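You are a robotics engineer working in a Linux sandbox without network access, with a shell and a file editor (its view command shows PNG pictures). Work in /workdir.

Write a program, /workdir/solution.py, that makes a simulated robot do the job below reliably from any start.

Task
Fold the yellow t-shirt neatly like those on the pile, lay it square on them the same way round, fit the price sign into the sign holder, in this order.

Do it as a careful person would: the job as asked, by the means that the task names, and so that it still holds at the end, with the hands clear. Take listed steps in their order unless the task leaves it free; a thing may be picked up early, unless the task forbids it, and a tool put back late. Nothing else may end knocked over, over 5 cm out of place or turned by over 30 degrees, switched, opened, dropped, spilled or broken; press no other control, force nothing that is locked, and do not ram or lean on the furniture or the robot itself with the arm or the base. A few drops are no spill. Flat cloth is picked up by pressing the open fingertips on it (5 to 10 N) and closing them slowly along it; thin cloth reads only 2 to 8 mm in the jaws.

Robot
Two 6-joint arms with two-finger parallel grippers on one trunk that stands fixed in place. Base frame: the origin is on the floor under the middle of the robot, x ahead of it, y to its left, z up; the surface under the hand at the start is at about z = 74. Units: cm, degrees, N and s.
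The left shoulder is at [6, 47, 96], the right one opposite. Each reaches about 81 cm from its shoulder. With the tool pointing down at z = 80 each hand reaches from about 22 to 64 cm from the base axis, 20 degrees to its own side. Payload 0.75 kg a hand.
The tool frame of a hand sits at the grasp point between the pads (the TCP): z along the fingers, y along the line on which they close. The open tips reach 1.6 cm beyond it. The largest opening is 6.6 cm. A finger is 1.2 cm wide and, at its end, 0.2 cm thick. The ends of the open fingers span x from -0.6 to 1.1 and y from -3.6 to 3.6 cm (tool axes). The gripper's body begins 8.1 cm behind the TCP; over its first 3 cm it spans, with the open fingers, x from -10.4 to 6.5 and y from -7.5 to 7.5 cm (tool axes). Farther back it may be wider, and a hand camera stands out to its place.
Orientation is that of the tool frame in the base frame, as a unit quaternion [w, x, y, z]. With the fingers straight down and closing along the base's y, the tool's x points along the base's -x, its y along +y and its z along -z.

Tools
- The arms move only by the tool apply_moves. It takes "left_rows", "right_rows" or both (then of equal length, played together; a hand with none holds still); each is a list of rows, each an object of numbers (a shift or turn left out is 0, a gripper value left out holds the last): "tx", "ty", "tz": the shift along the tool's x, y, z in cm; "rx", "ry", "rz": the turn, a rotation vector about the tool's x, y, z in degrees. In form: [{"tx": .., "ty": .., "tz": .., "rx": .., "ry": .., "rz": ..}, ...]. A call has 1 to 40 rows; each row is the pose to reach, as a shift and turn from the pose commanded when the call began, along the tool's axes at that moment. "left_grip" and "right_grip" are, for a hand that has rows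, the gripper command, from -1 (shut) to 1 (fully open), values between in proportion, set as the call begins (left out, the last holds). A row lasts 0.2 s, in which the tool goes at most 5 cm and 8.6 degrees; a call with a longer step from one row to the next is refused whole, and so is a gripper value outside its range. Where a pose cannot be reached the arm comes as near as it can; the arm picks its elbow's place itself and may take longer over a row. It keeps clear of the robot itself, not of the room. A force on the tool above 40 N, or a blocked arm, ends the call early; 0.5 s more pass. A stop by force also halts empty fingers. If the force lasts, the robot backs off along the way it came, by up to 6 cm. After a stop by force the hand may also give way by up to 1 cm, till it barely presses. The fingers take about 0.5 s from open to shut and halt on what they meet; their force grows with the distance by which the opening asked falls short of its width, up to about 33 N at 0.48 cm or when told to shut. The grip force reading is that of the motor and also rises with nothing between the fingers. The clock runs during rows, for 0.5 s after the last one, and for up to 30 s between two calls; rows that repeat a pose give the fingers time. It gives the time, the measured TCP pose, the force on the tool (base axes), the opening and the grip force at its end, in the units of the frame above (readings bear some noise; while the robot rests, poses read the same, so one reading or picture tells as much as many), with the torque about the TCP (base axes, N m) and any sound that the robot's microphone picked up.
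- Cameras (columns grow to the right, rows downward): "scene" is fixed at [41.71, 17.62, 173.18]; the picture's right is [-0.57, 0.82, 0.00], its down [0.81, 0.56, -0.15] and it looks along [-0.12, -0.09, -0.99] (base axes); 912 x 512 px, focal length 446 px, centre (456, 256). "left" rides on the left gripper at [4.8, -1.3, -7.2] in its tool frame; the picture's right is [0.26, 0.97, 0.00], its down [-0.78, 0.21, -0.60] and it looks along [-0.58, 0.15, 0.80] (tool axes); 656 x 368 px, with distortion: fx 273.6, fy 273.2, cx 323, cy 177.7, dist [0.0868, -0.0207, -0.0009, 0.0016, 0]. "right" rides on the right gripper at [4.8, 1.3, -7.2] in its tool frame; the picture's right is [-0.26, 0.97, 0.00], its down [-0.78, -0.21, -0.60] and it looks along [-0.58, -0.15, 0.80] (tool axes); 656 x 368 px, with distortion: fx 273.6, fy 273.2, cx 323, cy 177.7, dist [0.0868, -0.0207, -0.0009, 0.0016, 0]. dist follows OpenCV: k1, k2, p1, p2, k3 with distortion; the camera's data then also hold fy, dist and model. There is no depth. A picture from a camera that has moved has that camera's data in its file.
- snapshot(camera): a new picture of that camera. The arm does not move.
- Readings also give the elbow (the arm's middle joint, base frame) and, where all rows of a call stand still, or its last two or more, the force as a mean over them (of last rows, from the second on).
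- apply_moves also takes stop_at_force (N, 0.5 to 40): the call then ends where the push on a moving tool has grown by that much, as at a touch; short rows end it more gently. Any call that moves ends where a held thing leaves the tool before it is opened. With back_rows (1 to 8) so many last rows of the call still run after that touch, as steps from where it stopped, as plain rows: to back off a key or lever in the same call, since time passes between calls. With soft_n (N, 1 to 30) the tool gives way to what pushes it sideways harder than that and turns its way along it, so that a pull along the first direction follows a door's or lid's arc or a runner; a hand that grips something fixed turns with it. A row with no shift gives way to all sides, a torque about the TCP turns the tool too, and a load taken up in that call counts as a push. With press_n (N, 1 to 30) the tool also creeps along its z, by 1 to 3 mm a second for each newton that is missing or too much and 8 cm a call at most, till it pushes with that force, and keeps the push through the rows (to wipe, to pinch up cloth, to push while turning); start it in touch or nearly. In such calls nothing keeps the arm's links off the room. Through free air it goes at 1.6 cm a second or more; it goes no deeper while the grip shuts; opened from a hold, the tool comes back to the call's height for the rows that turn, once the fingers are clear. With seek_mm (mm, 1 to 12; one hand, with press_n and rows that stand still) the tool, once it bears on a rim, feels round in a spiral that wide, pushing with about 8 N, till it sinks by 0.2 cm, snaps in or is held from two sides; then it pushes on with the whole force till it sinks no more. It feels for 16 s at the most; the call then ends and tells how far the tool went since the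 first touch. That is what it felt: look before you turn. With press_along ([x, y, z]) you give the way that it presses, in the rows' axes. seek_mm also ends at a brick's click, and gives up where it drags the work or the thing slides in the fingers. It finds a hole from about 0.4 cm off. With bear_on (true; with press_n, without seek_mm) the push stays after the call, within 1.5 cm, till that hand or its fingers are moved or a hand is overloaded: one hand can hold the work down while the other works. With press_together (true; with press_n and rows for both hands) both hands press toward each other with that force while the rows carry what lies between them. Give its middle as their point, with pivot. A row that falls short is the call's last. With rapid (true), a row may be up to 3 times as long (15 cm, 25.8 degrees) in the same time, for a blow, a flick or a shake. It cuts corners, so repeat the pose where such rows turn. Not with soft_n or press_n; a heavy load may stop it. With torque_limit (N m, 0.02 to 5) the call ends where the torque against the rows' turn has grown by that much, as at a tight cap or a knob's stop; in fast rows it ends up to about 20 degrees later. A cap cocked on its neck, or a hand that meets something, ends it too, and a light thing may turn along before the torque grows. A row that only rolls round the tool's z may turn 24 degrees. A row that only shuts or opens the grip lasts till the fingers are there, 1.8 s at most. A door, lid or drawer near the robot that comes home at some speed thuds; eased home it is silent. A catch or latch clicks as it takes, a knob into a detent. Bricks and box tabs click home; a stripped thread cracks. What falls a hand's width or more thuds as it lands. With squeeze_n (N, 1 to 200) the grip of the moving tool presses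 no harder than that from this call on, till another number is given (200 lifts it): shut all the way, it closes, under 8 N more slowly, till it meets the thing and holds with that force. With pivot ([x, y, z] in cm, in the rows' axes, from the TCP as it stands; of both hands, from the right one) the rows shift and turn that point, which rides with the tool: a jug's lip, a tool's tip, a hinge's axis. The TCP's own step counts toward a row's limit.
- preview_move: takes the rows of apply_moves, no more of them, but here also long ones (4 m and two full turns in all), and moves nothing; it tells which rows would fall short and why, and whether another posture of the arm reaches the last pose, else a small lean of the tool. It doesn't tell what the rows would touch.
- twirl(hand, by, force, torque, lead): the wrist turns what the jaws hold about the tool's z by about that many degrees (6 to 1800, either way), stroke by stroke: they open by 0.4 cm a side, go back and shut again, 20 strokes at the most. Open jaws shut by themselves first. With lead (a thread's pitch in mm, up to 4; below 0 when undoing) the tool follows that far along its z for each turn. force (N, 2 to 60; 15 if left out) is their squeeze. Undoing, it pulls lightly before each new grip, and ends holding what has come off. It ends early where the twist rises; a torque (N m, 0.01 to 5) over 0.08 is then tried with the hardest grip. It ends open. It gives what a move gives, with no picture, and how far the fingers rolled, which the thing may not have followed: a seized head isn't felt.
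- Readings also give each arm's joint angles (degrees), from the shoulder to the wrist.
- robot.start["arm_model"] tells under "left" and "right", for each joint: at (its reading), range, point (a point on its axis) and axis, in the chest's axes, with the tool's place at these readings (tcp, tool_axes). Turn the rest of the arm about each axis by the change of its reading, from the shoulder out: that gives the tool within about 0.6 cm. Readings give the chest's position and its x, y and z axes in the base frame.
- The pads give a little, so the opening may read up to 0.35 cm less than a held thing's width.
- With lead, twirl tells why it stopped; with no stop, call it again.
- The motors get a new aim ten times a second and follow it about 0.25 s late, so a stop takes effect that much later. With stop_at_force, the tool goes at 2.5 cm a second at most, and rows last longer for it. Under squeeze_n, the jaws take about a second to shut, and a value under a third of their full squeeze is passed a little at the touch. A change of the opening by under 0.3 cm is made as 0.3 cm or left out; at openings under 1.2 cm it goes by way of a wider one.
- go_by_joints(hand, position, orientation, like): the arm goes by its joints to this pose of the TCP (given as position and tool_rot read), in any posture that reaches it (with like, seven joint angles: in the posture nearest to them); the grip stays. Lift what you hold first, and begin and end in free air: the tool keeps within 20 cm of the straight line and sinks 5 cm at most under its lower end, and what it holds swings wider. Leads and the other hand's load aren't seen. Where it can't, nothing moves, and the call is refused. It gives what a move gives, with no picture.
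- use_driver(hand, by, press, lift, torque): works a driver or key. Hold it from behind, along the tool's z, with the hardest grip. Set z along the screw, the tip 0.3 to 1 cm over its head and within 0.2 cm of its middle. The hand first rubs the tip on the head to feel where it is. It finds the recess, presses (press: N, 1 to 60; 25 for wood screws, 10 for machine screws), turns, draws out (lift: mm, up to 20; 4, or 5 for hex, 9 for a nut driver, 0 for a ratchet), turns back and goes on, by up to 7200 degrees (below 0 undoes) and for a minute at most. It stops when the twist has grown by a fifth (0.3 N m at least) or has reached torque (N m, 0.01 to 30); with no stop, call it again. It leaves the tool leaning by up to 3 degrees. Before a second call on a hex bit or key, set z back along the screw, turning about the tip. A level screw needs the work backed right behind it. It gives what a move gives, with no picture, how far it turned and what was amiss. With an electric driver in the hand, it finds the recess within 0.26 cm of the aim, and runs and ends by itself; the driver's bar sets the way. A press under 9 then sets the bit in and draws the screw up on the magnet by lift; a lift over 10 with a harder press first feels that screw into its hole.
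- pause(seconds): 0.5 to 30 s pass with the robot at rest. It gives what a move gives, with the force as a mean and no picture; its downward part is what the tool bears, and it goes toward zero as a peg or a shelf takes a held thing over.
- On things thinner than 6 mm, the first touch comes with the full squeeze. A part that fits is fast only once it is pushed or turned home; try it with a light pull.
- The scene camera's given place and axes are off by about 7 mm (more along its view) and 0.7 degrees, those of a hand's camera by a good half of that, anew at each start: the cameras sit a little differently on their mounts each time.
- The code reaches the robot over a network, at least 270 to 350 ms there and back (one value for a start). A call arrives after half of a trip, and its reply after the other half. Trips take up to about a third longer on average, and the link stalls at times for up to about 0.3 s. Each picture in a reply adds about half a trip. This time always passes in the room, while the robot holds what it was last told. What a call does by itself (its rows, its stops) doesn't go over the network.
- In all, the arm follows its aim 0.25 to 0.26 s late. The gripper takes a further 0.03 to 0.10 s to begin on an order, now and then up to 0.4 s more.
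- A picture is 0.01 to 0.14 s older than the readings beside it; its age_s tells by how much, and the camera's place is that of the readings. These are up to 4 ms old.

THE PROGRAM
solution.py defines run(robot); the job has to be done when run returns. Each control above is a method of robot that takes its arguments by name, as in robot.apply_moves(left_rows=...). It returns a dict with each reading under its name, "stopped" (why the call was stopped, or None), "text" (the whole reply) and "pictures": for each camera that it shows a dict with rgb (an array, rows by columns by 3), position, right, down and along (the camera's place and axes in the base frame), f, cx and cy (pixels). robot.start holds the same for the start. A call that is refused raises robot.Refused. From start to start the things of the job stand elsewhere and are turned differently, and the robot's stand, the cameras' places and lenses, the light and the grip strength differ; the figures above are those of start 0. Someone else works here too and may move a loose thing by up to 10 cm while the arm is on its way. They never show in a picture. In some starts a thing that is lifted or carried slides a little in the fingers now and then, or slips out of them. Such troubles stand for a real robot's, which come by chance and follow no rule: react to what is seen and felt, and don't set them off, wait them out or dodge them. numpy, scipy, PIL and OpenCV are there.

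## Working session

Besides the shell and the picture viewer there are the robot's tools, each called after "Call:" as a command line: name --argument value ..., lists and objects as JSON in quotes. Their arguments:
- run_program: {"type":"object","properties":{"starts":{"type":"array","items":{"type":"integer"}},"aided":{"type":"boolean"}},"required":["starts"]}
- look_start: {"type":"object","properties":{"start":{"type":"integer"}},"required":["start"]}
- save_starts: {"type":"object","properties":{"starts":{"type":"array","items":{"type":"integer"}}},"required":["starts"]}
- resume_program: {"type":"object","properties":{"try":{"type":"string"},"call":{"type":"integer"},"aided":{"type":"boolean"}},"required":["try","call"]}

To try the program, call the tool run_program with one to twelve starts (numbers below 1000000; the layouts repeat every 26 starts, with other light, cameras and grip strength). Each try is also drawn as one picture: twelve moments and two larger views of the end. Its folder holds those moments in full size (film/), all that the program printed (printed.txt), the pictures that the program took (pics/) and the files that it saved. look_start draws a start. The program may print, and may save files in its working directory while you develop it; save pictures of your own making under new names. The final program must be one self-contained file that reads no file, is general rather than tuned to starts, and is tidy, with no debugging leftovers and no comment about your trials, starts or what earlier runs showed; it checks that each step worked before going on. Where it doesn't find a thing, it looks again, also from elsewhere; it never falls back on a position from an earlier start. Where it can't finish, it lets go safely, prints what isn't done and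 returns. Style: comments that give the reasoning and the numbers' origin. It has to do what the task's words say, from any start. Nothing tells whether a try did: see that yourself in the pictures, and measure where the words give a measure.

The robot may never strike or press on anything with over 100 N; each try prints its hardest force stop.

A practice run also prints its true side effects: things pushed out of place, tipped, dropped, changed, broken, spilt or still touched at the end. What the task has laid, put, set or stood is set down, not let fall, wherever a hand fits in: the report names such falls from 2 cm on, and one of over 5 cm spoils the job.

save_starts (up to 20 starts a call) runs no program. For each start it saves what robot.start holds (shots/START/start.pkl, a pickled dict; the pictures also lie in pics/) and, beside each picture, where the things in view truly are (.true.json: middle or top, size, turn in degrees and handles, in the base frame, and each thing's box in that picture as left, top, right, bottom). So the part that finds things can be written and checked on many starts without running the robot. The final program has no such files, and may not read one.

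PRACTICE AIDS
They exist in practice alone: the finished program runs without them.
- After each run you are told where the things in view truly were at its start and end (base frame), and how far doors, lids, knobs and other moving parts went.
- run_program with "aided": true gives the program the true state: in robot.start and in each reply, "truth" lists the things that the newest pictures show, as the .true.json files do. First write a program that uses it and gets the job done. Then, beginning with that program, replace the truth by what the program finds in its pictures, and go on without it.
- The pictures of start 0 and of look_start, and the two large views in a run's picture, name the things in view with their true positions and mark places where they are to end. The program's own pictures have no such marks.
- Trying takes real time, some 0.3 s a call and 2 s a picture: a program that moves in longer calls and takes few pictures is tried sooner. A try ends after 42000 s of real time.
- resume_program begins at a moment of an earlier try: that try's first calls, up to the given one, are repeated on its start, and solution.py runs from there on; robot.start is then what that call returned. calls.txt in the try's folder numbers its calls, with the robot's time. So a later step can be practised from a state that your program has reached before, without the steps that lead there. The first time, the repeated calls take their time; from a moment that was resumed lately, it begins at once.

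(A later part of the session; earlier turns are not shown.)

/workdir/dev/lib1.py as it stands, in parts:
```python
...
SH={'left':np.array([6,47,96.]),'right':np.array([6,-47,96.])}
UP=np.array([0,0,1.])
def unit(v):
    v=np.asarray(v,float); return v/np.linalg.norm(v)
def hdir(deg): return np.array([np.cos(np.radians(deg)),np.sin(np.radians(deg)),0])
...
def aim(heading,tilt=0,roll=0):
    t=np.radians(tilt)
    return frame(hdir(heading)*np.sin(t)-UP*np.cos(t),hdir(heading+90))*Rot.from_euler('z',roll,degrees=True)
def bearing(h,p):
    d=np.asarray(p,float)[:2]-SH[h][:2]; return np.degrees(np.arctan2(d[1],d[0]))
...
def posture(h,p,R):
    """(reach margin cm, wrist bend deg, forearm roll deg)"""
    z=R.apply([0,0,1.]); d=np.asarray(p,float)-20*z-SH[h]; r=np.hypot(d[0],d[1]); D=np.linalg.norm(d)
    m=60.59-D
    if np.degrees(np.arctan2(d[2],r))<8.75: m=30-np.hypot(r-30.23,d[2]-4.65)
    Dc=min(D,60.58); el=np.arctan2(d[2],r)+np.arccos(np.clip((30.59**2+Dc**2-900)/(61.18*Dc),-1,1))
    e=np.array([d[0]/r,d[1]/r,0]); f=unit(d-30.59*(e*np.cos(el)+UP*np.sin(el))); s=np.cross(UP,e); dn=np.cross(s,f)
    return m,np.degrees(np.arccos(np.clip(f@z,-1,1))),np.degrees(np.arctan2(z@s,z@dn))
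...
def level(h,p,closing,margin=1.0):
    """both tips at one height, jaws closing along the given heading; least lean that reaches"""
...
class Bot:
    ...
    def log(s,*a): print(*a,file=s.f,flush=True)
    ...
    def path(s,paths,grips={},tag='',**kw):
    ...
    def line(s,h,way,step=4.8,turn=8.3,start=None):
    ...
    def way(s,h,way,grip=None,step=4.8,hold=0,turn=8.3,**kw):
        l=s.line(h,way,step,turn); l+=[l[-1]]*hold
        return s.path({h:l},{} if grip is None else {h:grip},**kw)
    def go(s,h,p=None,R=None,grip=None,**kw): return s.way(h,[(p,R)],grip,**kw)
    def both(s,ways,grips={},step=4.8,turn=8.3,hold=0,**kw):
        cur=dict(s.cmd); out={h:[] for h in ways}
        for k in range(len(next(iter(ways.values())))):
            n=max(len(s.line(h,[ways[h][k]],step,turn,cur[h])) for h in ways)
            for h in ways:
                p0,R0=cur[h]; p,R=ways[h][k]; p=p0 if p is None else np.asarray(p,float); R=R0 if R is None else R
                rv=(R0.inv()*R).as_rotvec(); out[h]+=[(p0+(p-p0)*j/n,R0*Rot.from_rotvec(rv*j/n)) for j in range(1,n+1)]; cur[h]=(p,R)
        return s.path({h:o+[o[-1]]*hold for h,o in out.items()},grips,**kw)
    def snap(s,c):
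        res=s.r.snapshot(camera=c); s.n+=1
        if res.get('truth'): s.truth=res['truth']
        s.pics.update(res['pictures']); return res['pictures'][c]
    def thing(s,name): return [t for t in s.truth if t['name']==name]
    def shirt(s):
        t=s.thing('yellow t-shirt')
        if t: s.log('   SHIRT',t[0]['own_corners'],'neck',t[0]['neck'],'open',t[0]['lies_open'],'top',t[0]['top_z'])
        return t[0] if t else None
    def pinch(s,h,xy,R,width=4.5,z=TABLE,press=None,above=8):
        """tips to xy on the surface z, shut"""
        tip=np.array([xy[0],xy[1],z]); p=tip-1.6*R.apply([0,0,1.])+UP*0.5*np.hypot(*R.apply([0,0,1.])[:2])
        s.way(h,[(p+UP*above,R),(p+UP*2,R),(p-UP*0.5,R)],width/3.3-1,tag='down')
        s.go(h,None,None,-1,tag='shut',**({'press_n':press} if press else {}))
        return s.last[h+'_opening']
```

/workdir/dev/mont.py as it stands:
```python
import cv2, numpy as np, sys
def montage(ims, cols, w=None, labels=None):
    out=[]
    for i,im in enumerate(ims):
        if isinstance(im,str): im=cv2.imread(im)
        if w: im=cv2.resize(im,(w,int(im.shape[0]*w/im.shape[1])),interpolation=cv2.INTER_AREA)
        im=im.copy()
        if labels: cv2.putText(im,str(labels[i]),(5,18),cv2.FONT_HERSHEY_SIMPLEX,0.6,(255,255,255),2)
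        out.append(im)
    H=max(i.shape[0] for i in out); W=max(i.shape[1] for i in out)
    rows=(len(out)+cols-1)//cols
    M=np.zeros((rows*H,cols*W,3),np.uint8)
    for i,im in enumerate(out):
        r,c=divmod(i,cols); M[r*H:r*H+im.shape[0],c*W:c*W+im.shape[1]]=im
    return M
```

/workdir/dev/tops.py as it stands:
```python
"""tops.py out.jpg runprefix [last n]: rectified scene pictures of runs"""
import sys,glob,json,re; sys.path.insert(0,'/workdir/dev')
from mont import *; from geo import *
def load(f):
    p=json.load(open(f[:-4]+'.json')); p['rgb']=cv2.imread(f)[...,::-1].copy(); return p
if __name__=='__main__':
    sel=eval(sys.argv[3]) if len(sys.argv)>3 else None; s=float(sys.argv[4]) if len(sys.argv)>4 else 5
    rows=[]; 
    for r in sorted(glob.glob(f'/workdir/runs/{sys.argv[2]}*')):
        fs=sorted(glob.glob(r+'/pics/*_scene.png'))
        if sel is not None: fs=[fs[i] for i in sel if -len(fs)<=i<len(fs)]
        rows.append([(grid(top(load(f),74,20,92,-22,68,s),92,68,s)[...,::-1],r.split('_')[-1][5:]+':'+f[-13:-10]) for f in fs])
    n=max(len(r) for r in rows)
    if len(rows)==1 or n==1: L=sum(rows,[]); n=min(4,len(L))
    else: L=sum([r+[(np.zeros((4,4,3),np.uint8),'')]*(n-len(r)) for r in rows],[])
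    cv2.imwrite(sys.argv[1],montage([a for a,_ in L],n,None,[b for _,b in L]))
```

View /workdir/view/a.jpg

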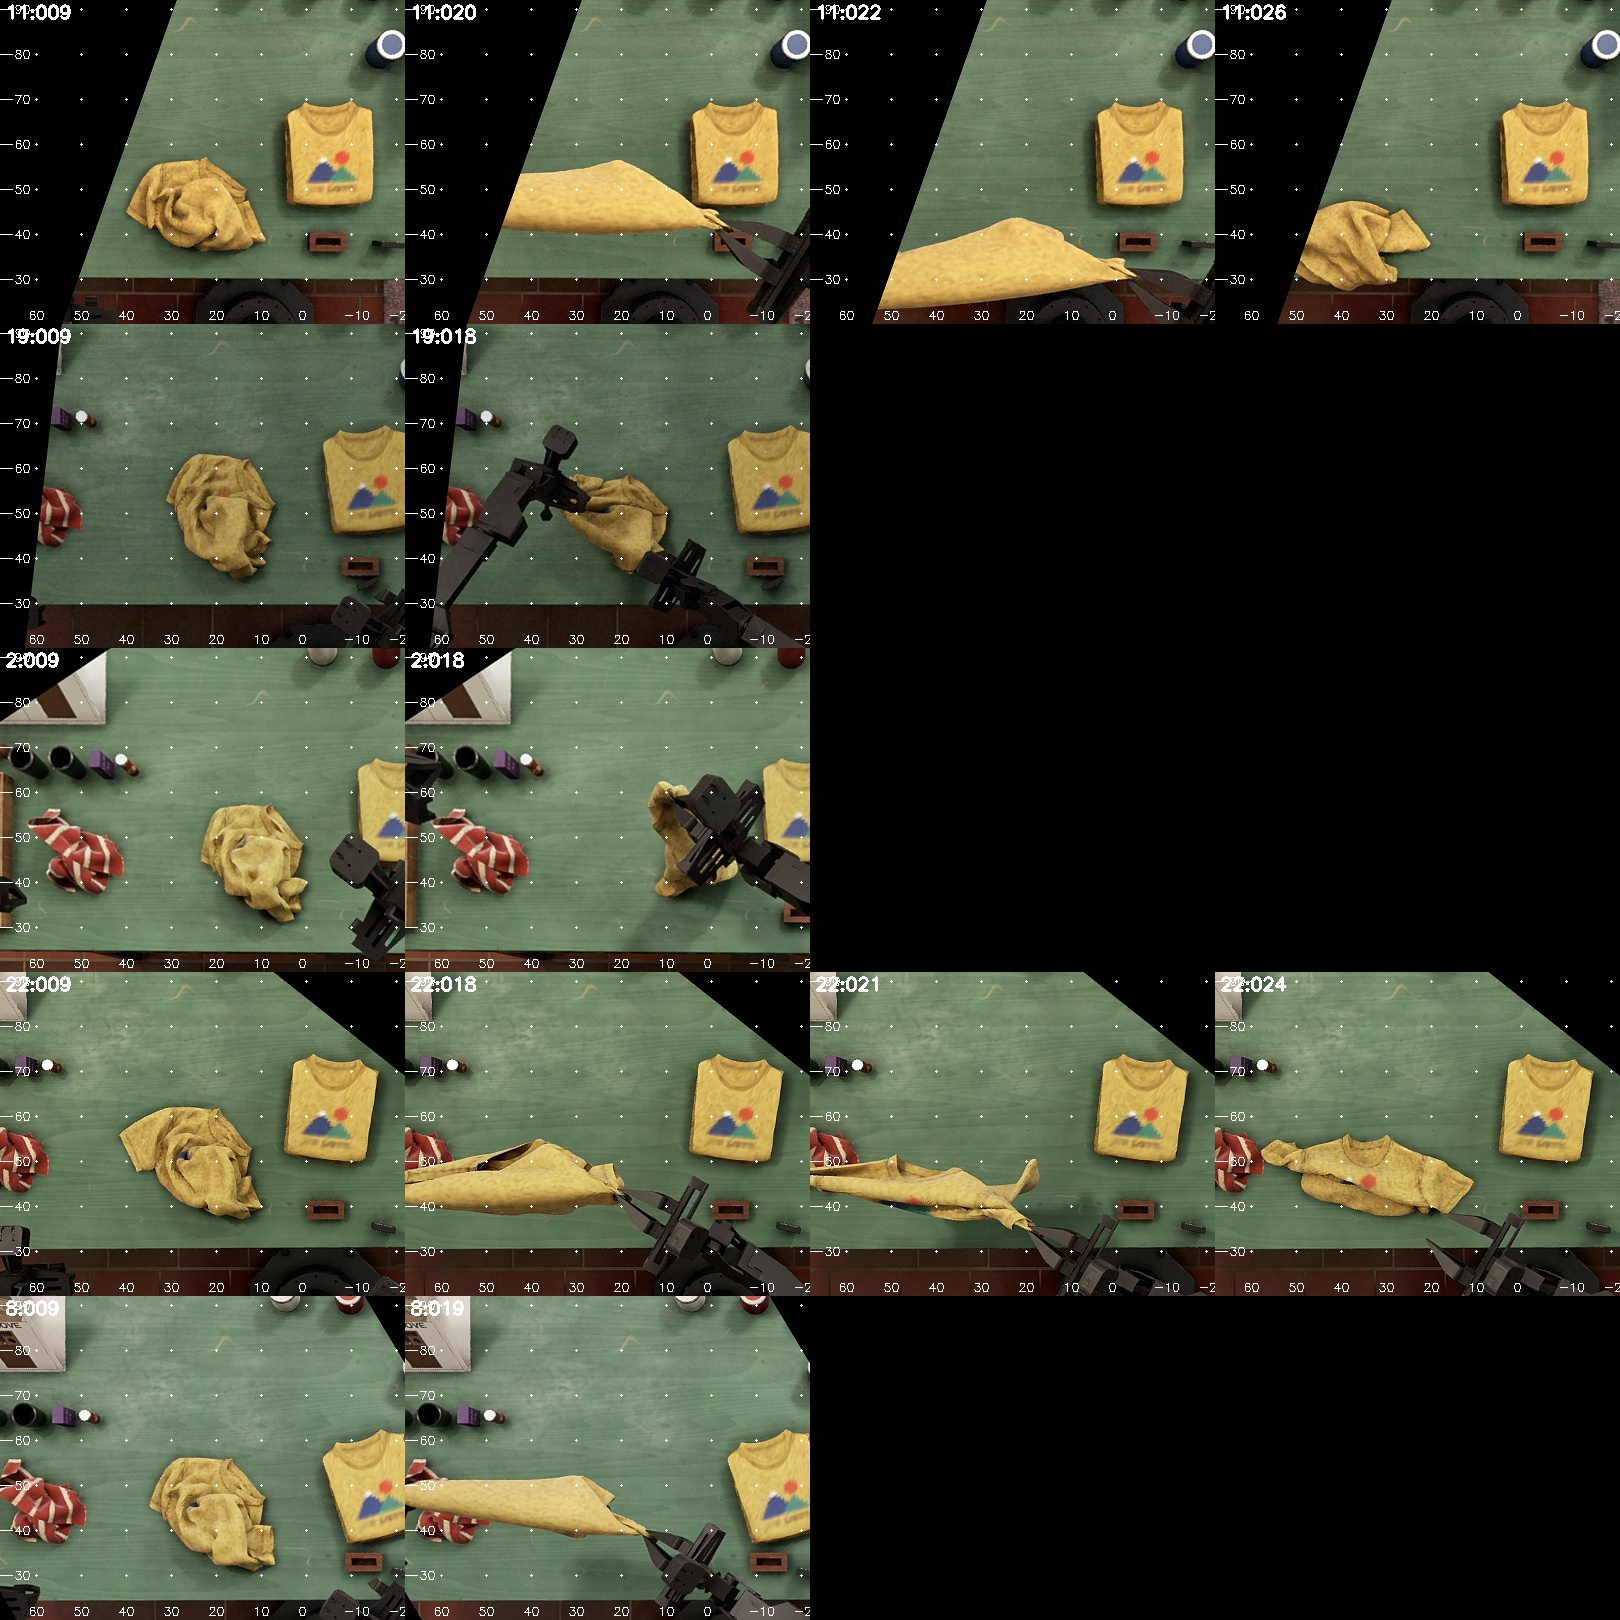

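```bash
cd /workdir; for s in 19 8 2 22 11; do echo == $s; grep -A12 "spread" runs/007_start$s/log.txt | cut -c1-520 | grep -v "^\[.* away\|open t"; done
```

```text
== 19
[13 spread t=27.5 w=188]  r [40.1  8.2 84.4] e[ -3.9   9.2 -37.6] 36.7 Fz-4.7 o0.67 g12.2 q[-41   5  43] | l [53.7 25.3 85.5] e[  9.7 -19.7 -36.5] 46.9 Fz-1.5 o0.72 g13.9 q[ 1 51 -1] ["right hand out of reach, approached as far as the arm can: row 10 (row 10: the arm can't take that pose from this posture; short by 0.6 cm and 2.0 degrees)"]
   SHIRT [[39.8, 19.1, 74.2], [42.6, 14.0, 74.9], [39.5, 8.4, 82.5], [53.7, 25.6, 83.7]] neck [55.2, 11.4, 74.2] open 0.23 top 85.4
== 8
[13 spread t=34.8 w=219]  r [ 40.5   2.3 108.8] e[ -3.5   3.3 -13.2] 12.7 Fz-2.1 o0.62 g4.8 q[-175    5  175] | l [ 44.9  41.  112.1] e[ 0.9 -4.  -9.9] 12.7 Fz-2.7 o0.47 g31.3 q[ 28  48 -38] ['right hand out of reach, approached as far as the arm can: row 17 (row 17: joint 4, 6 at its end (1 is at the shoulder); short by 2.4 cm and 2.0 degrees)']
   SHIRT [[39.7, 19.2, 96.8], [42.3, 16.4, 104.8], [39.6, 3.8, 106.9], [45.6, 41.2, 112.3]] neck [45.6, 26.2, 101.0] open 0.19 top 114.2
== 2
[13 spread t=33.3 w=226]  r [ 40.9  -1.1 107.9] e[ -3.1   3.4 -14.1] 13.8 Fz-2.9 o0.4 g31.3 q[-176    6  175] | l [ 45.4  33.1 110.4] e[  1.4  -5.4 -11.6] 16.2 Fz0.4 o0.0 g23.8 q[  6  43 -11] ['right hand out of reach, approached as far as the arm can: row 17 (row 17: joint 4, 6 at its end (1 is at the shoulder); short by 3.5 cm and 3.0 degrees)']
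   SHIRT [[38.5, 12.7, 74.2], [38.2, -0.8, 82.7], [41.8, -0.1, 106.4], [49.8, 2.5, 74.1]] neck [38.5, 1.8, 88.3] open 0.15 top 110.3
== 22
[13 spread t=33.5 w=211]  r [ 44.   11.3 119.6] e[-0.   0.8 -2.4] 2.3 Fz-1.7 o0.59 g3.9 q[ 40  10 -40] | l [ 44.2  53.8 121.2] e[ 0.2  0.3 -0.8] 2.2 Fz-1.6 o0.25 g32.0 q[ 52  69 -62] 
   SHIRT [[40.9, 23.4, 105.5], [43.8, 20.7, 111.5], [44.3, 11.3, 118.4], [45.0, 53.8, 120.9]] neck [51.1, 30.5, 113.1] open 0.23 top 121.6
[15 fling t=40.8 w=277]  l [ 48.4  53.8 116.6] e[14.9  0.3 39.6] 63.0 Fz-2.3 o0.25 g32.6 q[ 45  63 -61] | r [ 38.8  10.4 119.3] e[ 5.3 -0.1 42.3] 39.5 Fz0.0 o0.34 g31.2 q[-135    1  135] ['right hand out of reach, approached as far as the arm can: row 5 (row 5: joint 4, 6 at its end (1 is at the shoulder); short by 10.2 cm and 1.0 degrees)']
   SHIRT [[41.6, 41.7, 83.7], [48.5, 15.0, 90.0], [38.7, 10.4, 118.1], [49.2, 53.8, 116.1]] neck [48.0, 30.2, 107.4] open 0.21 top 119.9
   SHIRT [[47.5, 42.1, 74.1], [45.9, 18.1, 74.2], [45.2, 11.6, 74.8], [51.0, 56.6, 75.1]] neck [53.5, 34.5, 74.9] open 0.36 top 79.8
== 11
[13 spread t=41.0 w=257]  r [ 44.   10.5 119.6] e[-0.   1.  -2.4] 2.4 Fz-1.3 o0.65 g6.7 q[ 44   9 -45] | l [ 43.8  54.2 121.6] e[-0.2 -0.3 -0.5] 1.2 Fz-0.2 o0.41 g8.4 q[ 53  70 -65] 
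   SHIRT [[42.3, 26.0, 108.8], [44.3, 23.1, 115.5], [42.8, 10.9, 119.1], [43.6, 54.9, 122.0]] neck [46.8, 34.3, 111.8] open 0.19 top 123.5
[15 fling t=44.2 w=287]  l [ 32.7  54.7 121.8] e[-0.8  0.2 44.8] 70.6 Fz1.5 o0.41 g8.6 q[ 59  88 -73] | r [ 37.6  10.5 119.9] e[ 4.   1.  42.9] 38.2 Fz0.7 o0.65 g7.3 q[ 22   2 -22] ["right hand out of reach, approached as far as the arm can: row 1 (row 1: the arm can't take that pose from this posture; short by 5.6 cm and 0.0 degrees)"]
   SHIRT [[34.8, 26.0, 109.3], [37.4, 23.1, 115.9], [37.0, 10.5, 119.6], [32.4, 55.5, 122.3]] neck [38.5, 34.6, 112.6] open 0.19 top 123.8
   SHIRT [[29.5, 39.9, 69.4], [34.3, 31.7, 74.2], [37.6, 21.8, 74.8], [32.4, 61.9, 74.3]] neck [39.3, 41.7, 74.2] open 0.38 top 78.6
```

```bash
cd /workdir; cat >> dev/lib1.py <<'E'
def run(robot):
    b=Bot(robot)
    try: main(b)
    except Exception as e:
        import traceback; b.log(traceback.format_exc()); print('EXC',repr(e)[:200])
def free(h,p,off=0,margin=1.0,roll=0,lo=0):
    """least lean that reaches p, heading off the radial by off"""
    b=bearing(h,p)+off; best=None
    for t in np.arange(lo,125,1.):
        m,q5,_=posture(h,p,aim(b,t))
        if q5>116: continue
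        if m>=margin: return aim(b,t,roll)
        if best is None or m>best[0]: best=(m,t)
    return aim(b,best[1],roll)
def dense(p0,p1,n): return [np.asarray(p0,float)+(np.asarray(p1,float)-p0)*k/n for k in range(1,n+1)]
E
cat > dev/e4.py <<'E'
def carry(b,tr,tl,tag,hold=0):
    pr,pl=b.cmd['right'][0],b.cmd['left'][0]; W={'right':[],'left':[]}
    for r,l in zip(tr,tl):
        n=int(max(np.linalg.norm(r-pr),np.linalg.norm(l-pl))/4.7)+1
        W['right']+=[(p,free('right',p,lo=15)) for p in dense(pr,r,n)]; W['left']+=[(p,free('left',p)) for p in dense(pl,l,n)]
        pr,pl=np.array(r,float),np.array(l,float)
    b.both(W,tag=tag,hold=hold)
def spread(b,var):
    t=b.shirt(); o=np.array(t['own_corners']); c=np.array(t['centre']); hx,hy=b.thing('sign holder')[0]['top'][:2]
    T=np.array([hx+3,min(hy+20,12.)])
    d=unit((o[2]-c)[:2]); a=np.degrees(np.arctan2(d[1],d[0]))
    if var['move']==0:
        p=o[2][:2]-d*1.5; R,m=level('left',p,a+90)
        b.both({'right':[([28,-15,105],aim(55,30))],'left':[([*p,92],R)]})
        b.pinch('left',p,R); q=b.cmd['left'][0]; RT=aim(-70,0)
        b.way('left',[(q+UP*3,R),([*T,79],RT),([*T,76.2],RT)],tag='drag')
    else:
        p=np.array([*c[:2],77.]); R=free('left',p)
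        b.both({'right':[([28,-15,105],aim(55,30))],'left':[(p+UP*14,R),]})
        b.go('left',p,R,tag='in'); b.go('left',None,None,-0.5,tag='grip')
        turn=-100-a; q=np.array([*(T-11.4*hdir(-100)[:2]),77.5]); RT=Rot.from_euler('z',turn,degrees=True)*aim(bearing('left',p),0)
        b.go('left',q,RT,tag='slide')
    b.go('left',None,None,0.3,tag='open')
    b.way('left',[(b.cmd['left'][0]+UP*14,RT),([30,45,100],aim(0,10))],tag='away')
    b.snap('scene'); t=b.shirt(); o=np.array(t['own_corners']); c=np.array(t['centre'])
    d=unit((o[2]-c)[:2]); p=o[2][:2]-d*0.8
    R,m=level('right',p,bearing('right',p)+90); b.log('pinchR',p,m)
    d=unit((o[3]-c)[:2]); pl=o[3][:2]+d*0.5; a=np.degrees(np.arctan2(d[1],d[0]))
    RL,m=level('left',pl,a+90); b.log('pinchL',pl,m)
    b.both({'right':[([*p,90],R)],'left':[([*pl,92],RL)]})
    b.pinch('right',p,R,4); b.pinch('left',pl,RL,4)
    yc=min(hy+36,33); S=var['span']/2
    A=np.array
    carry(b,[A([42,8,84]),A([42,8,96])],[A([44,22,110]),A([42,16,140])],'hang')
    pl,Rl=b.cmd['left']; pr,Rr=b.cmd['right']
    dd=[(9,0),(-9,0),(9,0),(-9,0),(0,-10),(0,0),(0,-10),(0,0),(0,0)]
    dd=[(7,0),(-7,0),(-7,0),(7,0),(7,0),(-7,0),(0,-10),(0,0),(0,-10),(0,0),(0,0)]
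    b.path({'left':[(pl+[x*.9,0,z],Rl) for x,z in dd],'right':[(pr+[x*.3,0,z*.3],Rr) for x,z in dd]},rapid=True,tag='shake')
    b.snap('scene'); b.shirt()
    carry(b,[A([44,2,108]),A([47,yc-S,122])],[A([44,36,134]),A([47,yc+S,122])],'level',hold=3)
    b.snap('scene'); b.shirt()
    rows=[[35,123],[27,114],[27,124],[38,117],[48,109],[49,121],[49,108],[48,94],[39,83],[32,77]]
    if var['fling']==1: rows=[[34,122],[24,122],[24,122],[37,120],[49,116],[49,104],[46,92],[40,82],[35,77],[32,77]]
    x0=hx-5-32
    P={'left':[],'right':[]}; last=dict(b.cmd)
    for k,(x,z) in enumerate(rows):
        x+=x0*min(1,max(0,(k-6)/3))
        for h,y in (('right',yc-S),('left',yc+S)):
            p=np.array([x,y,z]); R=free(h,p,lo=np.interp(z,[77,120],[15,60]) if h=='right' else np.interp(z,[95,120],[0,25]))
            rv=(last[h][1].inv()*R).as_rotvec(degrees=True); R=last[h][1]*Rot.from_rotvec(rv*min(1,25/(np.linalg.norm(rv)+1e-9)),degrees=True)
            last[h]=(p,R); P[h].append((p,R)); b.log('     ',h,np.round(posture(h,p,R))) if h=='right' and 0 else 0
    b.path(P,rapid=True,tag='fling')
    b.snap('scene'); b.shirt()
    b.both({h:[(None,None)] for h in SH},{h:0.3 for h in SH},tag='open')
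    b.both({'right':[(b.cmd['right'][0]+[-2,-6,10],None),([28,-15,105],aim(55,30))],'left':[(b.cmd['left'][0]+[0,2,12],None),([20,65,110],aim(40,20))]},tag='away')
    b.snap('scene'); b.shirt()
def main(b):
    k={60.5:0,55.2:1,53.9:2,62.4:3}[b.thing('yellow t-shirt')[0]['centre'][0]]
    spread(b,dict(span=45,fling=k%2,move=[1,1,1,0][k]))
E
cat dev/lib1.py dev/e4.py > solution.py; python3 dev/mock.py 19 8 2 22; tail -5 /tmp/mock/log.txt | cut -c1-200
```

```text
19 ok 39.7 ['REACH right -4.9', 'REACH right -5.7', 'REACH right -5.7', 'REACH right -4.7', 'REACH left -1.4']
8 ok 39.7 ['REACH right -8.9', 'REACH right -9.5', 'REACH right -9.5', 'REACH right -8.4', 'REACH left -1.4']
2 ok 39.5 ['REACH right -0.3', 'REACH right -1.4', 'REACH right -1.4', 'REACH right -0.1', 'REACH left -1.4']
22 ok 44.1 ['REACH right -15.9', 'REACH right -16.2', 'REACH right -16.2', 'REACH right -15.7', 'REACH left -1.4']
[18 fling t=40.3 w=0]  l [33.5 54.5 77. ] e[0. 0. 0.] 0.0 Fz-0.1 o0.3 g0.0 q[ 0 86 19] | r [33.5  9.5 77. ] e[0. 0. 0.] 0.0 Fz0.7 o0.3 g0.1 q[ 0 84 53] ['']
   SHIRT [[54.2, 35.8, 74.2], [61.3, 35.0, 74.2], [63.1, 22.8, 74.1], [59.7, 43.2, 74.1]] neck [68.7, 29.1, 74.5] open 0.19 top 84.4
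[20 open t=41.4 w=0]  l [33.5 54.5 77. ] e[0. 0. 0.] 0.0 Fz-0.1 o4.29 g0.0 q[ 0 86 19] | r [33.5  9.5 77. ] e[0. 0. 0.] 0.0 Fz0.7 o4.29 g0.1 q[ 0 84 53] ['']
[21 away t=44.1 w=0]  r [ 28. -15. 105.] e[0. 0. 0.] 0.0 Fz0.7 o4.29 g0.1 q[ 0 84 53] | l [ 20.  65. 110.] e[0. 0. 0.] 0.0 Fz-0.1 o4.29 g0.0 q[ 0 86 19] ['']
   SHIRT [[54.2, 35.8, 74.2], [61.3, 35.0, 74.2], [63.1, 22.8, 74.1], [59.7, 43.2, 74.1]] neck [68.7, 29.1, 74.5] open 0.19 top 84.4
```

```bash
cd /workdir; sed -i "s/W\['left'\]+=\[(p,free('left',p)) for/W['left']+=[(p,free('left',p,lo=np.interp(p[2],[100,140],[0,85]))) for/" dev/e4.py; cat dev/lib1.py dev/e4.py > solution.py; python3 dev/mock.py 19 8 2 22
```

```text
19 ok 39.9 ['REACH right -4.9', 'REACH right -5.7', 'REACH right -5.7', 'REACH right -4.7']
8 ok 39.9 ['REACH right -8.9', 'REACH right -9.5', 'REACH right -9.5', 'REACH right -8.4']
2 ok 40.1 ['REACH right -0.3', 'REACH right -1.4', 'REACH right -1.4', 'REACH right -0.1']
22 ok 43.9 ['REACH right -15.9', 'REACH right -16.2', 'REACH right -16.2', 'REACH right -15.7']
```

Call:
run_program --starts '[19,8,2,22]' --aided true

```text
start 19: the program ran to its end; ended at 56 s after 22 calls; force stops 0; side effects: none; picture: runs/008_start19/film.png
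truly, at the start (base frame, cm): yellow t-shirt middle [60.5, 17.1, 77.2], its own corners (two of the hem, then the upper outer ends) [[52.3, 16.2, 74.2], [59.3, 17.6, 74.2], [64.7, 6.5, 74.1], [55.3, 24.9, 74.1]], the middle of its top edge [68.1, 14.2, 74.5], 19% lying open; price sign middle [34.6, -15.6, 76.5], turned -66.0 degrees; sign holder top [38.5, -14.0, 74.6], turned -90.0 degrees; folded yellow t-shirt middle [57.4, -16.0, 77.1], turned -83.0 degrees; folded yellow t-shirt middle [57.5, -15.3, 75.0], turned -86.0 degrees
truly, at the end (base frame, cm): yellow t-shirt middle [44.3, 22.8, 74.7], its own corners (two of the hem, then the upper outer ends) [[63.9, 36.8, 74.9], [63.9, 6.8, 74.8], [33.9, -0.6, 74.8], [33.8, 43.9, 76.2]], the middle of its top edge [41.9, 22.7, 74.8], 71% lying open; price sign middle [34.6, -15.6, 76.5], turned -66.0 degrees; sign holder top [38.5, -14.0, 74.6], turned -90.0 degrees; folded yellow t-shirt middle [57.4, -16.0, 77.1], turned -83.0 degrees; folded yellow t-shirt middle [57.5, -15.3, 75.0], turned -86.0 degrees; lacquer tin middle [46.0, -41.0, 77.1], turned 0.0 degrees

start 8: the program ran to its end; ended at 55 s after 22 calls; force stops 0; side effects: none; picture: runs/008_start8/film.png
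truly, at the start (base frame, cm): yellow t-shirt middle [55.2, 25.8, 77.2], its own corners (two of the hem, then the upper outer ends) [[47.1, 23.6, 74.2], [53.9, 26.0, 74.2], [60.9, 15.9, 74.1], [48.8, 32.6, 74.1]], the middle of its top edge [63.1, 24.0, 74.5], 19% lying open; price sign middle [31.2, -22.5, 76.5], turned -103.0 degrees; sign holder top [33.5, -14.0, 74.6], turned -90.0 degrees; folded yellow t-shirt middle [50.3, -16.3, 77.1], turned -74.0 degrees; folded yellow t-shirt middle [50.1, -15.5, 75.0], turned -77.0 degrees; cinnamon tin middle [65.0, 45.0, 76.3], turned -90.0 degrees
truly, at the end (base frame, cm): yellow t-shirt middle [36.6, 22.0, 74.9], its own corners (two of the hem, then the upper outer ends) [[42.7, 36.0, 74.2], [43.1, 5.5, 74.2], [28.4, -1.4, 74.7], [27.3, 43.1, 74.2]], the middle of its top edge [36.6, 21.8, 74.6], 53% lying open; price sign middle [31.2, -22.5, 76.5], turned -103.0 degrees; sign holder top [33.5, -14.0, 74.6], turned -90.0 degrees; folded yellow t-shirt middle [50.3, -16.3, 77.1], turned -74.0 degrees; folded yellow t-shirt middle [50.1, -15.5, 75.0], turned -77.0 degrees; lacquer tin middle [41.0, -41.0, 77.1], turned 0.0 degrees; striped napkin middle [45.9, 56.3, 76.5], its own corners [[38.1, 57.8, 74.1], [42.0, 50.0, 74.2], [41.5, 47.2, 74.1], [56.1, 60.6, 75.0]], 19% lying open

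start 2: the program ran to its end; ended at 55 s after 22 calls; force stops 0; side effects: none; picture: runs/008_start2/film.png
truly, at the start (base frame, cm): yellow t-shirt middle [53.9, 14.6, 77.2], its own corners (two of the hem, then the upper outer ends) [[45.9, 12.1, 74.2], [52.5, 14.8, 74.2], [60.0, 5.0, 74.1], [47.2, 21.2, 74.1]], the middle of its top edge [61.9, 13.2, 74.5], 19% lying open; price sign middle [37.7, -30.6, 76.5], turned -76.0 degrees; sign holder top [33.5, -19.0, 74.6], turned -90.0 degrees; folded yellow t-shirt middle [55.6, -19.7, 77.1], turned -88.0 degrees; folded yellow t-shirt middle [55.5, -19.4, 75.0], turned -91.0 degrees; lacquer tin middle [41.0, -46.0, 77.1], turned 0.0 degrees; lacquer tin middle [42.0, -56.0, 77.1], turned 0.0 degrees
truly, at the end (base frame, cm): yellow t-shirt middle [40.1, 17.6, 74.7], its own corners (two of the hem, then the upper outer ends) [[59.9, 31.3, 74.8], [59.5, 1.3, 74.8], [30.3, -5.5, 74.7], [29.9, 38.6, 75.5]], the middle of its top edge [36.9, 17.9, 74.9], 71% lying open; price sign middle [37.7, -30.6, 76.5], turned -76.0 degrees; sign holder top [33.5, -19.0, 74.6], turned -90.0 degrees; folded yellow t-shirt middle [55.6, -19.7, 77.1], turned -88.0 degrees; folded yellow t-shirt middle [55.5, -19.4, 75.0], turned -91.0 degrees; lacquer tin middle [41.0, -46.0, 77.1], turned 0.0 degrees; striped napkin middle [45.9, 51.3, 76.5], its own corners [[38.1, 52.8, 74.1], [42.0, 45.0, 74.2], [41.5, 42.2, 74.1], [56.1, 55.6, 75.0]], 19% lying open

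start 22: the program ran to its end; ended at 53 s after 22 calls; force stops 0; side effects: none; picture: runs/008_start22/film.png
truly, at the start (base frame, cm): yellow t-shirt middle [62.4, 34.2, 77.2], its own corners (two of the hem, then the upper outer ends) [[54.2, 35.8, 74.2], [61.3, 35.0, 74.2], [63.1, 22.8, 74.1], [59.7, 43.2, 74.1]], the middle of its top edge [68.7, 29.1, 74.5], 19% lying open; price sign middle [34.7, -16.5, 76.5], turned -102.0 degrees; sign holder top [38.5, -4.0, 74.6], turned -90.0 degrees; lacquer tin middle [46.0, -31.0, 77.1], turned 0.0 degrees; folded yellow t-shirt middle [60.7, -5.4, 77.1], turned -97.0 degrees; folded yellow t-shirt middle [60.5, -5.7, 75.0], turned -100.0 degrees; lacquer tin middle [47.0, -41.0, 77.1], turned 0.0 degrees; cinnamon tin middle [70.0, 55.0, 76.3], turned -90.0 degrees; striped napkin middle [50.9, 66.3, 76.5], its own corners [[43.0, 67.8, 74.1], [47.0, 60.0, 74.2], [46.5, 57.3, 74.1], [61.0, 70.6, 75.0]], 19% lying open; chocolate pack middle [70.0, 60.5, 76.5], turned 0.0 degrees
truly, at the end (base frame, cm): yellow t-shirt middle [42.4, 29.7, 74.9], its own corners (two of the hem, then the upper outer ends) [[44.6, 40.8, 74.3], [50.0, 11.2, 74.7], [34.2, 8.8, 74.1], [33.0, 53.9, 74.8]], the middle of its top edge [32.8, 28.7, 74.4], 53% lying open; price sign middle [34.7, -16.5, 76.5], turned -102.0 degrees; sign holder top [38.5, -4.0, 74.6], turned -90.0 degrees; lacquer tin middle [46.0, -31.0, 77.1], turned 0.0 degrees; lacquer tin middle [47.0, -41.0, 77.1], turned 0.0 degrees; folded yellow t-shirt middle [60.7, -5.4, 77.1], turned -97.0 degrees
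```

```bash
cd /workdir; for s in 19 8 2 22; do echo == $s; grep -A12 " hang" runs/008_start$s/log.txt | cut -c1-420 | grep -v "^\[.* away\|open t"; done; python3 dev/tops.py view/a.jpg 008 "[1,3,4,5]" 4.5
```

```text
== 19
[13 hang t=38.7 w=316]  r [42.2  8.  93.3] e[ 0.2  0.  -2.7] 2.5 Fz1.2 o0.41 g2.8 q[ 0 70  0] | l [ 41.7  16.2 139.2] e[-0.3  0.2 -0.8] 1.4 Fz-6.5 o0.35 g8.3 q[-1 36  0] 
[14 shake t=42.3 w=348]  l [ 41.1  16.6 140.2] e[-0.9  0.6  0.2] 0.8 Fz-6.7 o0.35 g8.4 q[ 0 35 -1] | r [42.3  7.9 95.6] e[ 0.3 -0.1 -0.4] 0.5 Fz-1.5 o0.41 g2.7 q[ 0 69  0] 
   SHIRT [[47.2, 14.7, 108.2], [36.5, 18.2, 92.3], [42.4, 7.6, 94.1], [43.0, 15.6, 140.1]] neck [46.8, 7.1, 116.7] open 0.12 top 140.3
[16 level t=46.2 w=376]  r [ 47.6   0.3 119.3] e[ 0.6  0.8 -2.7] 3.0 Fz-0.4 o0.41 g3.4 q[ 0 65  0] | l [ 46.4  44.8 122.8] e[-0.6  0.3  0.8] 1.8 Fz0.1 o0.35 g8.2 q[ 2 61 -1] 
   SHIRT [[49.9, 38.4, 90.3], [47.6, 9.3, 89.1], [48.0, 0.7, 117.7], [48.1, 44.7, 121.8]] neck [52.0, 24.0, 110.6] open 0.2 top 122.0
[18 fling t=50.2 w=403]  l [34.  44.2 77.6] e[ 0.5 -0.3  0.6] 1.7 Fz2.7 o0.35 g8.1 q[ 2 28 -2] | r [33.7 -0.4 76.8] e[ 0.2  0.1 -0.2] 0.3 Fz1.4 o0.38 g2.8 q[ 0 39  0] 
   SHIRT [[63.9, 36.8, 74.9], [64.2, 6.8, 74.9], [33.6, -1.0, 75.4], [34.7, 44.1, 76.3]] neck [41.9, 22.4, 75.0] open 0.69 top 77.5
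   SHIRT [[63.9, 36.8, 74.9], [63.9, 6.8, 74.8], [33.9, -0.6, 74.8], [33.8, 43.9, 76.2]] neck [41.9, 22.7, 74.8] open 0.71 top 77.3
== 8
[13 hang t=38.3 w=323]  r [42.1  8.1 94.2] e[ 0.1  0.1 -1.8] 1.7 Fz1.9 o0.36 g8.7 q[ 0 70  0] | l [ 42.2  16.  139.2] e[ 0.2  0.  -0.8] 1.6 Fz-5.5 o0.26 g7.1 q[ 0 36  0] 
[14 shake t=41.9 w=354]  l [ 41.1  16.6 139.8] e[-0.9  0.6 -0.2] 0.1 Fz-5.9 o0.26 g7.2 q[-1 35  1] | r [42.   8.2 96.4] e[0.  0.2 0.4] 0.4 Fz-0.9 o0.36 g9.3 q[ 0 70  0] 
   SHIRT [[45.5, 16.4, 107.4], [34.8, 17.7, 91.5], [42.0, 8.4, 95.0], [42.1, 17.7, 138.0]] neck [45.6, 6.8, 116.4] open 0.11 top 140.2
[16 level t=45.7 w=383]  r [ 47.5   0.  120. ] e[ 0.5  0.5 -2. ] 2.5 Fz0.9 o0.36 g9.7 q[ 0 65  0] | l [ 46.7  44.8 122.4] e[-0.3  0.2  0.5] 0.9 Fz-1.3 o0.26 g7.4 q[ 2 61 -1] 
   SHIRT [[48.9, 37.0, 89.7], [47.3, 7.4, 89.9], [47.6, 0.8, 118.7], [46.2, 44.9, 119.1]] neck [49.9, 23.4, 109.5] open 0.18 top 121.8
[18 fling t=49.4 w=408]  l [28.8 44.  77.1] e[ 0.3 -0.5  0.1] 1.2 Fz-1.5 o0.26 g7.4 q[ 2 24 -1] | r [28.9 -1.  76.5] e[ 0.4 -0.5 -0.5] 0.9 Fz-1.2 o0.36 g9.5 q[ 0 35 -1] 
   SHIRT [[42.7, 36.1, 74.2], [43.2, 5.6, 74.2], [28.6, -1.0, 75.1], [26.9, 43.7, 74.7]] neck [36.5, 22.1, 74.6] open 0.52 top 77.6
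   SHIRT [[42.7, 36.0, 74.2], [43.1, 5.5, 74.2], [28.4, -1.4, 74.7], [27.3, 43.1, 74.2]] neck [36.6, 21.8, 74.6] open 0.53 top 77.5
== 2
[13 hang t=39.4 w=342]  r [42.3  7.9 93.4] e[ 0.3 -0.1 -2.7] 2.7 Fz1.9 o0.37 g11.5 q[ 0 71  0] | l [ 41.8  16.1 139.3] e[-0.2  0.1 -0.7] 1.6 Fz-6.2 o0.37 g10.6 q[-1 37  1] 
[14 shake t=40.5 w=353]  l [ 47.7  16.4 140.4] e[5.7 0.4 0.3] 0.2 Fz-6.6 o0.37 g9.9 q[ 12  38 -10] | r [44.   8.  95.5] e[ 2.   0.  -0.5] 1.1 Fz2.0 o0.37 g11.4 q[ 0 79 -1] ['right hand out of reach, approached as far as the arm can: row 1 (row 1: the arm is stretched; short by 0.3 cm and 0.0 degrees)']
   SHIRT [[41.0, 12.1, 109.9], [36.5, 13.5, 94.5], [44.2, 7.8, 94.5], [48.9, 15.0, 140.5]] neck [52.0, 8.5, 116.3] open 0.11 top 140.8
[16 level t=44.4 w=385]  r [ 49.5  -4.5 119.3] e[ 2.5  1.  -2.7] 2.9 Fz1.0 o0.37 g12.1 q[ 1 82 -1] | l [ 46.9  39.3 122.7] e[-0.1 -0.2  0.7] 1.5 Fz0.3 o0.34 g10.3 q[ 1 60  0] 
   SHIRT [[51.0, 33.0, 90.8], [48.2, 4.7, 88.3], [49.8, -4.3, 118.3], [48.4, 39.0, 121.9]] neck [51.7, 18.3, 110.6] open 0.18 top 122.2
[18 fling t=49.2 w=427]  l [29.8 38.9 77.2] e[ 1.3 -0.6  0.2] 1.1 Fz-0.1 o0.34 g9.7 q[ 1 25 -1] | r [30. -5. 79.] e[1.5 0.5 2. ] 3.0 Fz0.2 o0.37 g11.3 q[-1 29  0] 
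   SHIRT [[59.8, 31.2, 74.8], [59.8, 1.2, 74.8], [30.1, -5.3, 77.8], [29.9, 38.9, 75.5]] neck [37.2, 17.5, 74.8] open 0.69 top 78.6
   SHIRT [[59.9, 31.3, 74.8], [59.5, 1.3, 74.8], [30.3, -5.5, 74.7], [29.9, 38.6, 75.5]] neck [36.9, 17.9, 74.9] open 0.71 top 77.3
== 22
[13 hang t=35.9 w=224]  r [42.   8.  93.8] e[-0.  -0.  -2.2] 2.0 Fz1.5 o0.36 g11.6 q[ 0 69  0] | l [ 42.   15.8 138.9] e[ 0.  -0.2 -1.1] 1.8 Fz-4.3 o0.14 g32.2 q[-1 36  1] 
[14 shake t=39.5 w=249]  l [ 41.6  16.  140.1] e[-0.4  0.   0.1] 0.4 Fz-4.8 o0.14 g32.7 q[-1 36  1] | r [41.8  7.8 96.3] e[-0.1 -0.2  0.3] 0.3 Fz-2.0 o0.36 g11.8 q[ 0 68  0] 
   SHIRT [[45.1, 9.0, 104.2], [43.9, 20.8, 87.2], [41.6, 8.0, 94.7], [42.7, 15.0, 139.6]] neck [39.3, 11.0, 112.8] open 0.13 top 140.6
[16 level t=43.9 w=276]  r [ 47.4  10.  119.9] e[ 0.4  0.6 -2.1] 2.1 Fz0.2 o0.36 g11.9 q[ 0 36  0] | l [ 46.6  54.4 122. ] e[-0.4 -0.1  0. ] 0.7 Fz-4.3 o0.14 g31.3 q[ 1 61  0] 
   SHIRT [[49.3, 41.7, 86.8], [47.7, 11.5, 92.0], [48.0, 11.0, 119.2], [47.3, 54.6, 120.5]] neck [44.3, 29.4, 115.1] open 0.2 top 122.1
[18 fling t=47.4 w=298]  l [33.8 54.2 77. ] e[ 0.3 -0.3 -0. ] 0.8 Fz-2.4 o0.14 g32.6 q[ 1 30 -1] | r [33.7  9.3 76. ] e[ 0.2 -0.2 -1. ] 1.3 Fz-0.5 o0.36 g12.0 q[ 0 59  0] 
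   SHIRT [[44.6, 40.9, 74.4], [50.0, 11.2, 74.6], [33.2, 9.2, 74.2], [32.9, 54.1, 75.1]] neck [32.8, 28.7, 74.4] open 0.53 top 77.5
   SHIRT [[44.6, 40.8, 74.3], [50.0, 11.2, 74.7], [34.2, 8.8, 74.1], [33.0, 53.9, 74.8]] neck [32.8, 28.7, 74.4] open 0.53 top 77.2
```

View /workdir/view/a.jpg

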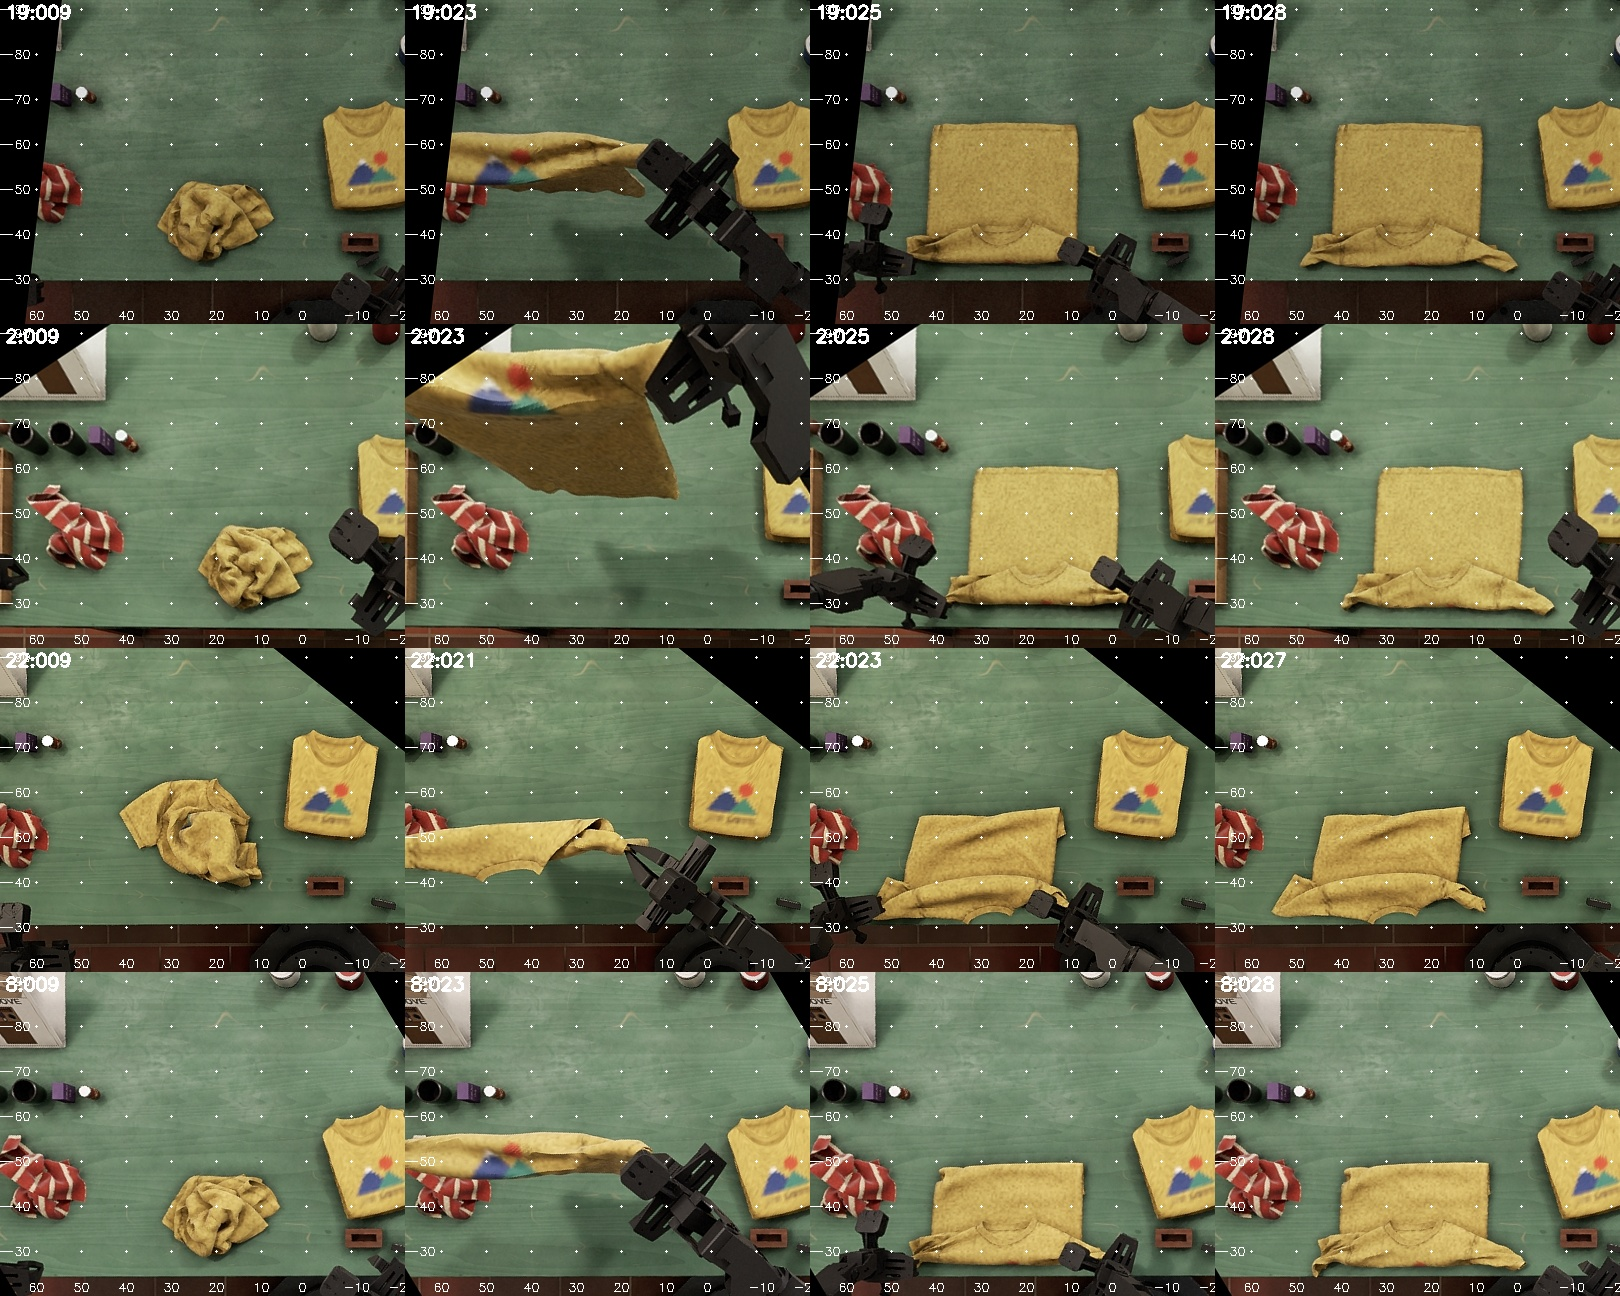

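```bash
cd /workdir
cat > dev/e5.py <<'E'
def side(b,x,y,sgn,reach,name):
    """edge at (x,y); sgn=+1: left edge"""
    p=[x,y-sgn*1.0]; R,m=level('left',p,90); b.log(name,m)
    b.go('left',[*p,88],R,0.3)
    o=b.pinch('left',p,R,4.5)
    q=b.cmd['left'][0]
    b.way('left',[(q+[0,-sgn*2,4],None),(q+[0,-sgn*reach*.6,5.5],None),(q+[0,-sgn*reach,2.5],None)],step=3,tag='fold')
    b.snap('scene'); b.snap('right')
    b.go('left',None,None,-0.2,tag='open')
    b.way('left',[(q+[0,-sgn*reach,14],None),([25,55,105],aim(10,10))],tag='away')
    b.snap('scene'); b.snap('right'); b.shirt()
def main(b):
    b.go('right',[38,-5,92],aim(60,25))
    side(b,57,37.5,1,12,'L6')
    side(b,54,6.5,-1,16,'R8')
E
cat dev/lib1.py dev/e5.py > solution.py; python3 dev/mock.py 19; tail -3 runs/008_start19/calls.txt
```

```text
19 ok 27.9 []
20 52.0 s apply_moves
21 54.9 s apply_moves
22 55.4 s snapshot
```

Call:
resume_program --try "008_start19" --call 21 --aided true

```text
start 19: the program ran to its end; ended at 94 s after 21 calls; force stops 0; side effects: none; picture: runs/009_start19/film.png
truly, at the start (base frame, cm): yellow t-shirt middle [60.5, 17.1, 77.2], its own corners (two of the hem, then the upper outer ends) [[52.3, 16.2, 74.2], [59.3, 17.6, 74.2], [64.7, 6.5, 74.1], [55.3, 24.9, 74.1]], the middle of its top edge [68.1, 14.2, 74.5], 19% lying open; price sign middle [34.6, -15.6, 76.5], turned -66.0 degrees; sign holder top [38.5, -14.0, 74.6], turned -90.0 degrees; folded yellow t-shirt middle [57.4, -16.0, 77.1], turned -83.0 degrees; folded yellow t-shirt middle [57.5, -15.3, 75.0], turned -86.0 degrees
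truly, at the end (base frame, cm): yellow t-shirt middle [47.6, 25.2, 75.2], its own corners (two of the hem, then the upper outer ends) [[62.7, 26.5, 75.9], [59.1, 18.0, 75.3], [48.4, 3.1, 74.7], [39.2, 44.3, 75.3]], the middle of its top edge [44.1, 23.6, 74.9], 43% lying open; price sign middle [34.6, -15.6, 76.5], turned -66.0 degrees; sign holder top [38.5, -14.0, 74.6], turned -90.0 degrees; folded yellow t-shirt middle [57.4, -16.0, 77.1], turned -83.0 degrees; folded yellow t-shirt middle [57.5, -15.3, 75.0], turned -86.0 degrees; striped napkin middle [50.9, 56.3, 76.5], its own corners [[43.1, 57.8, 74.1], [47.0, 50.0, 74.2], [46.5, 47.2, 74.1], [61.1, 60.6, 75.0]], 19% lying open; lacquer tin middle [46.0, -41.0, 77.1], turned 0.0 degrees
```

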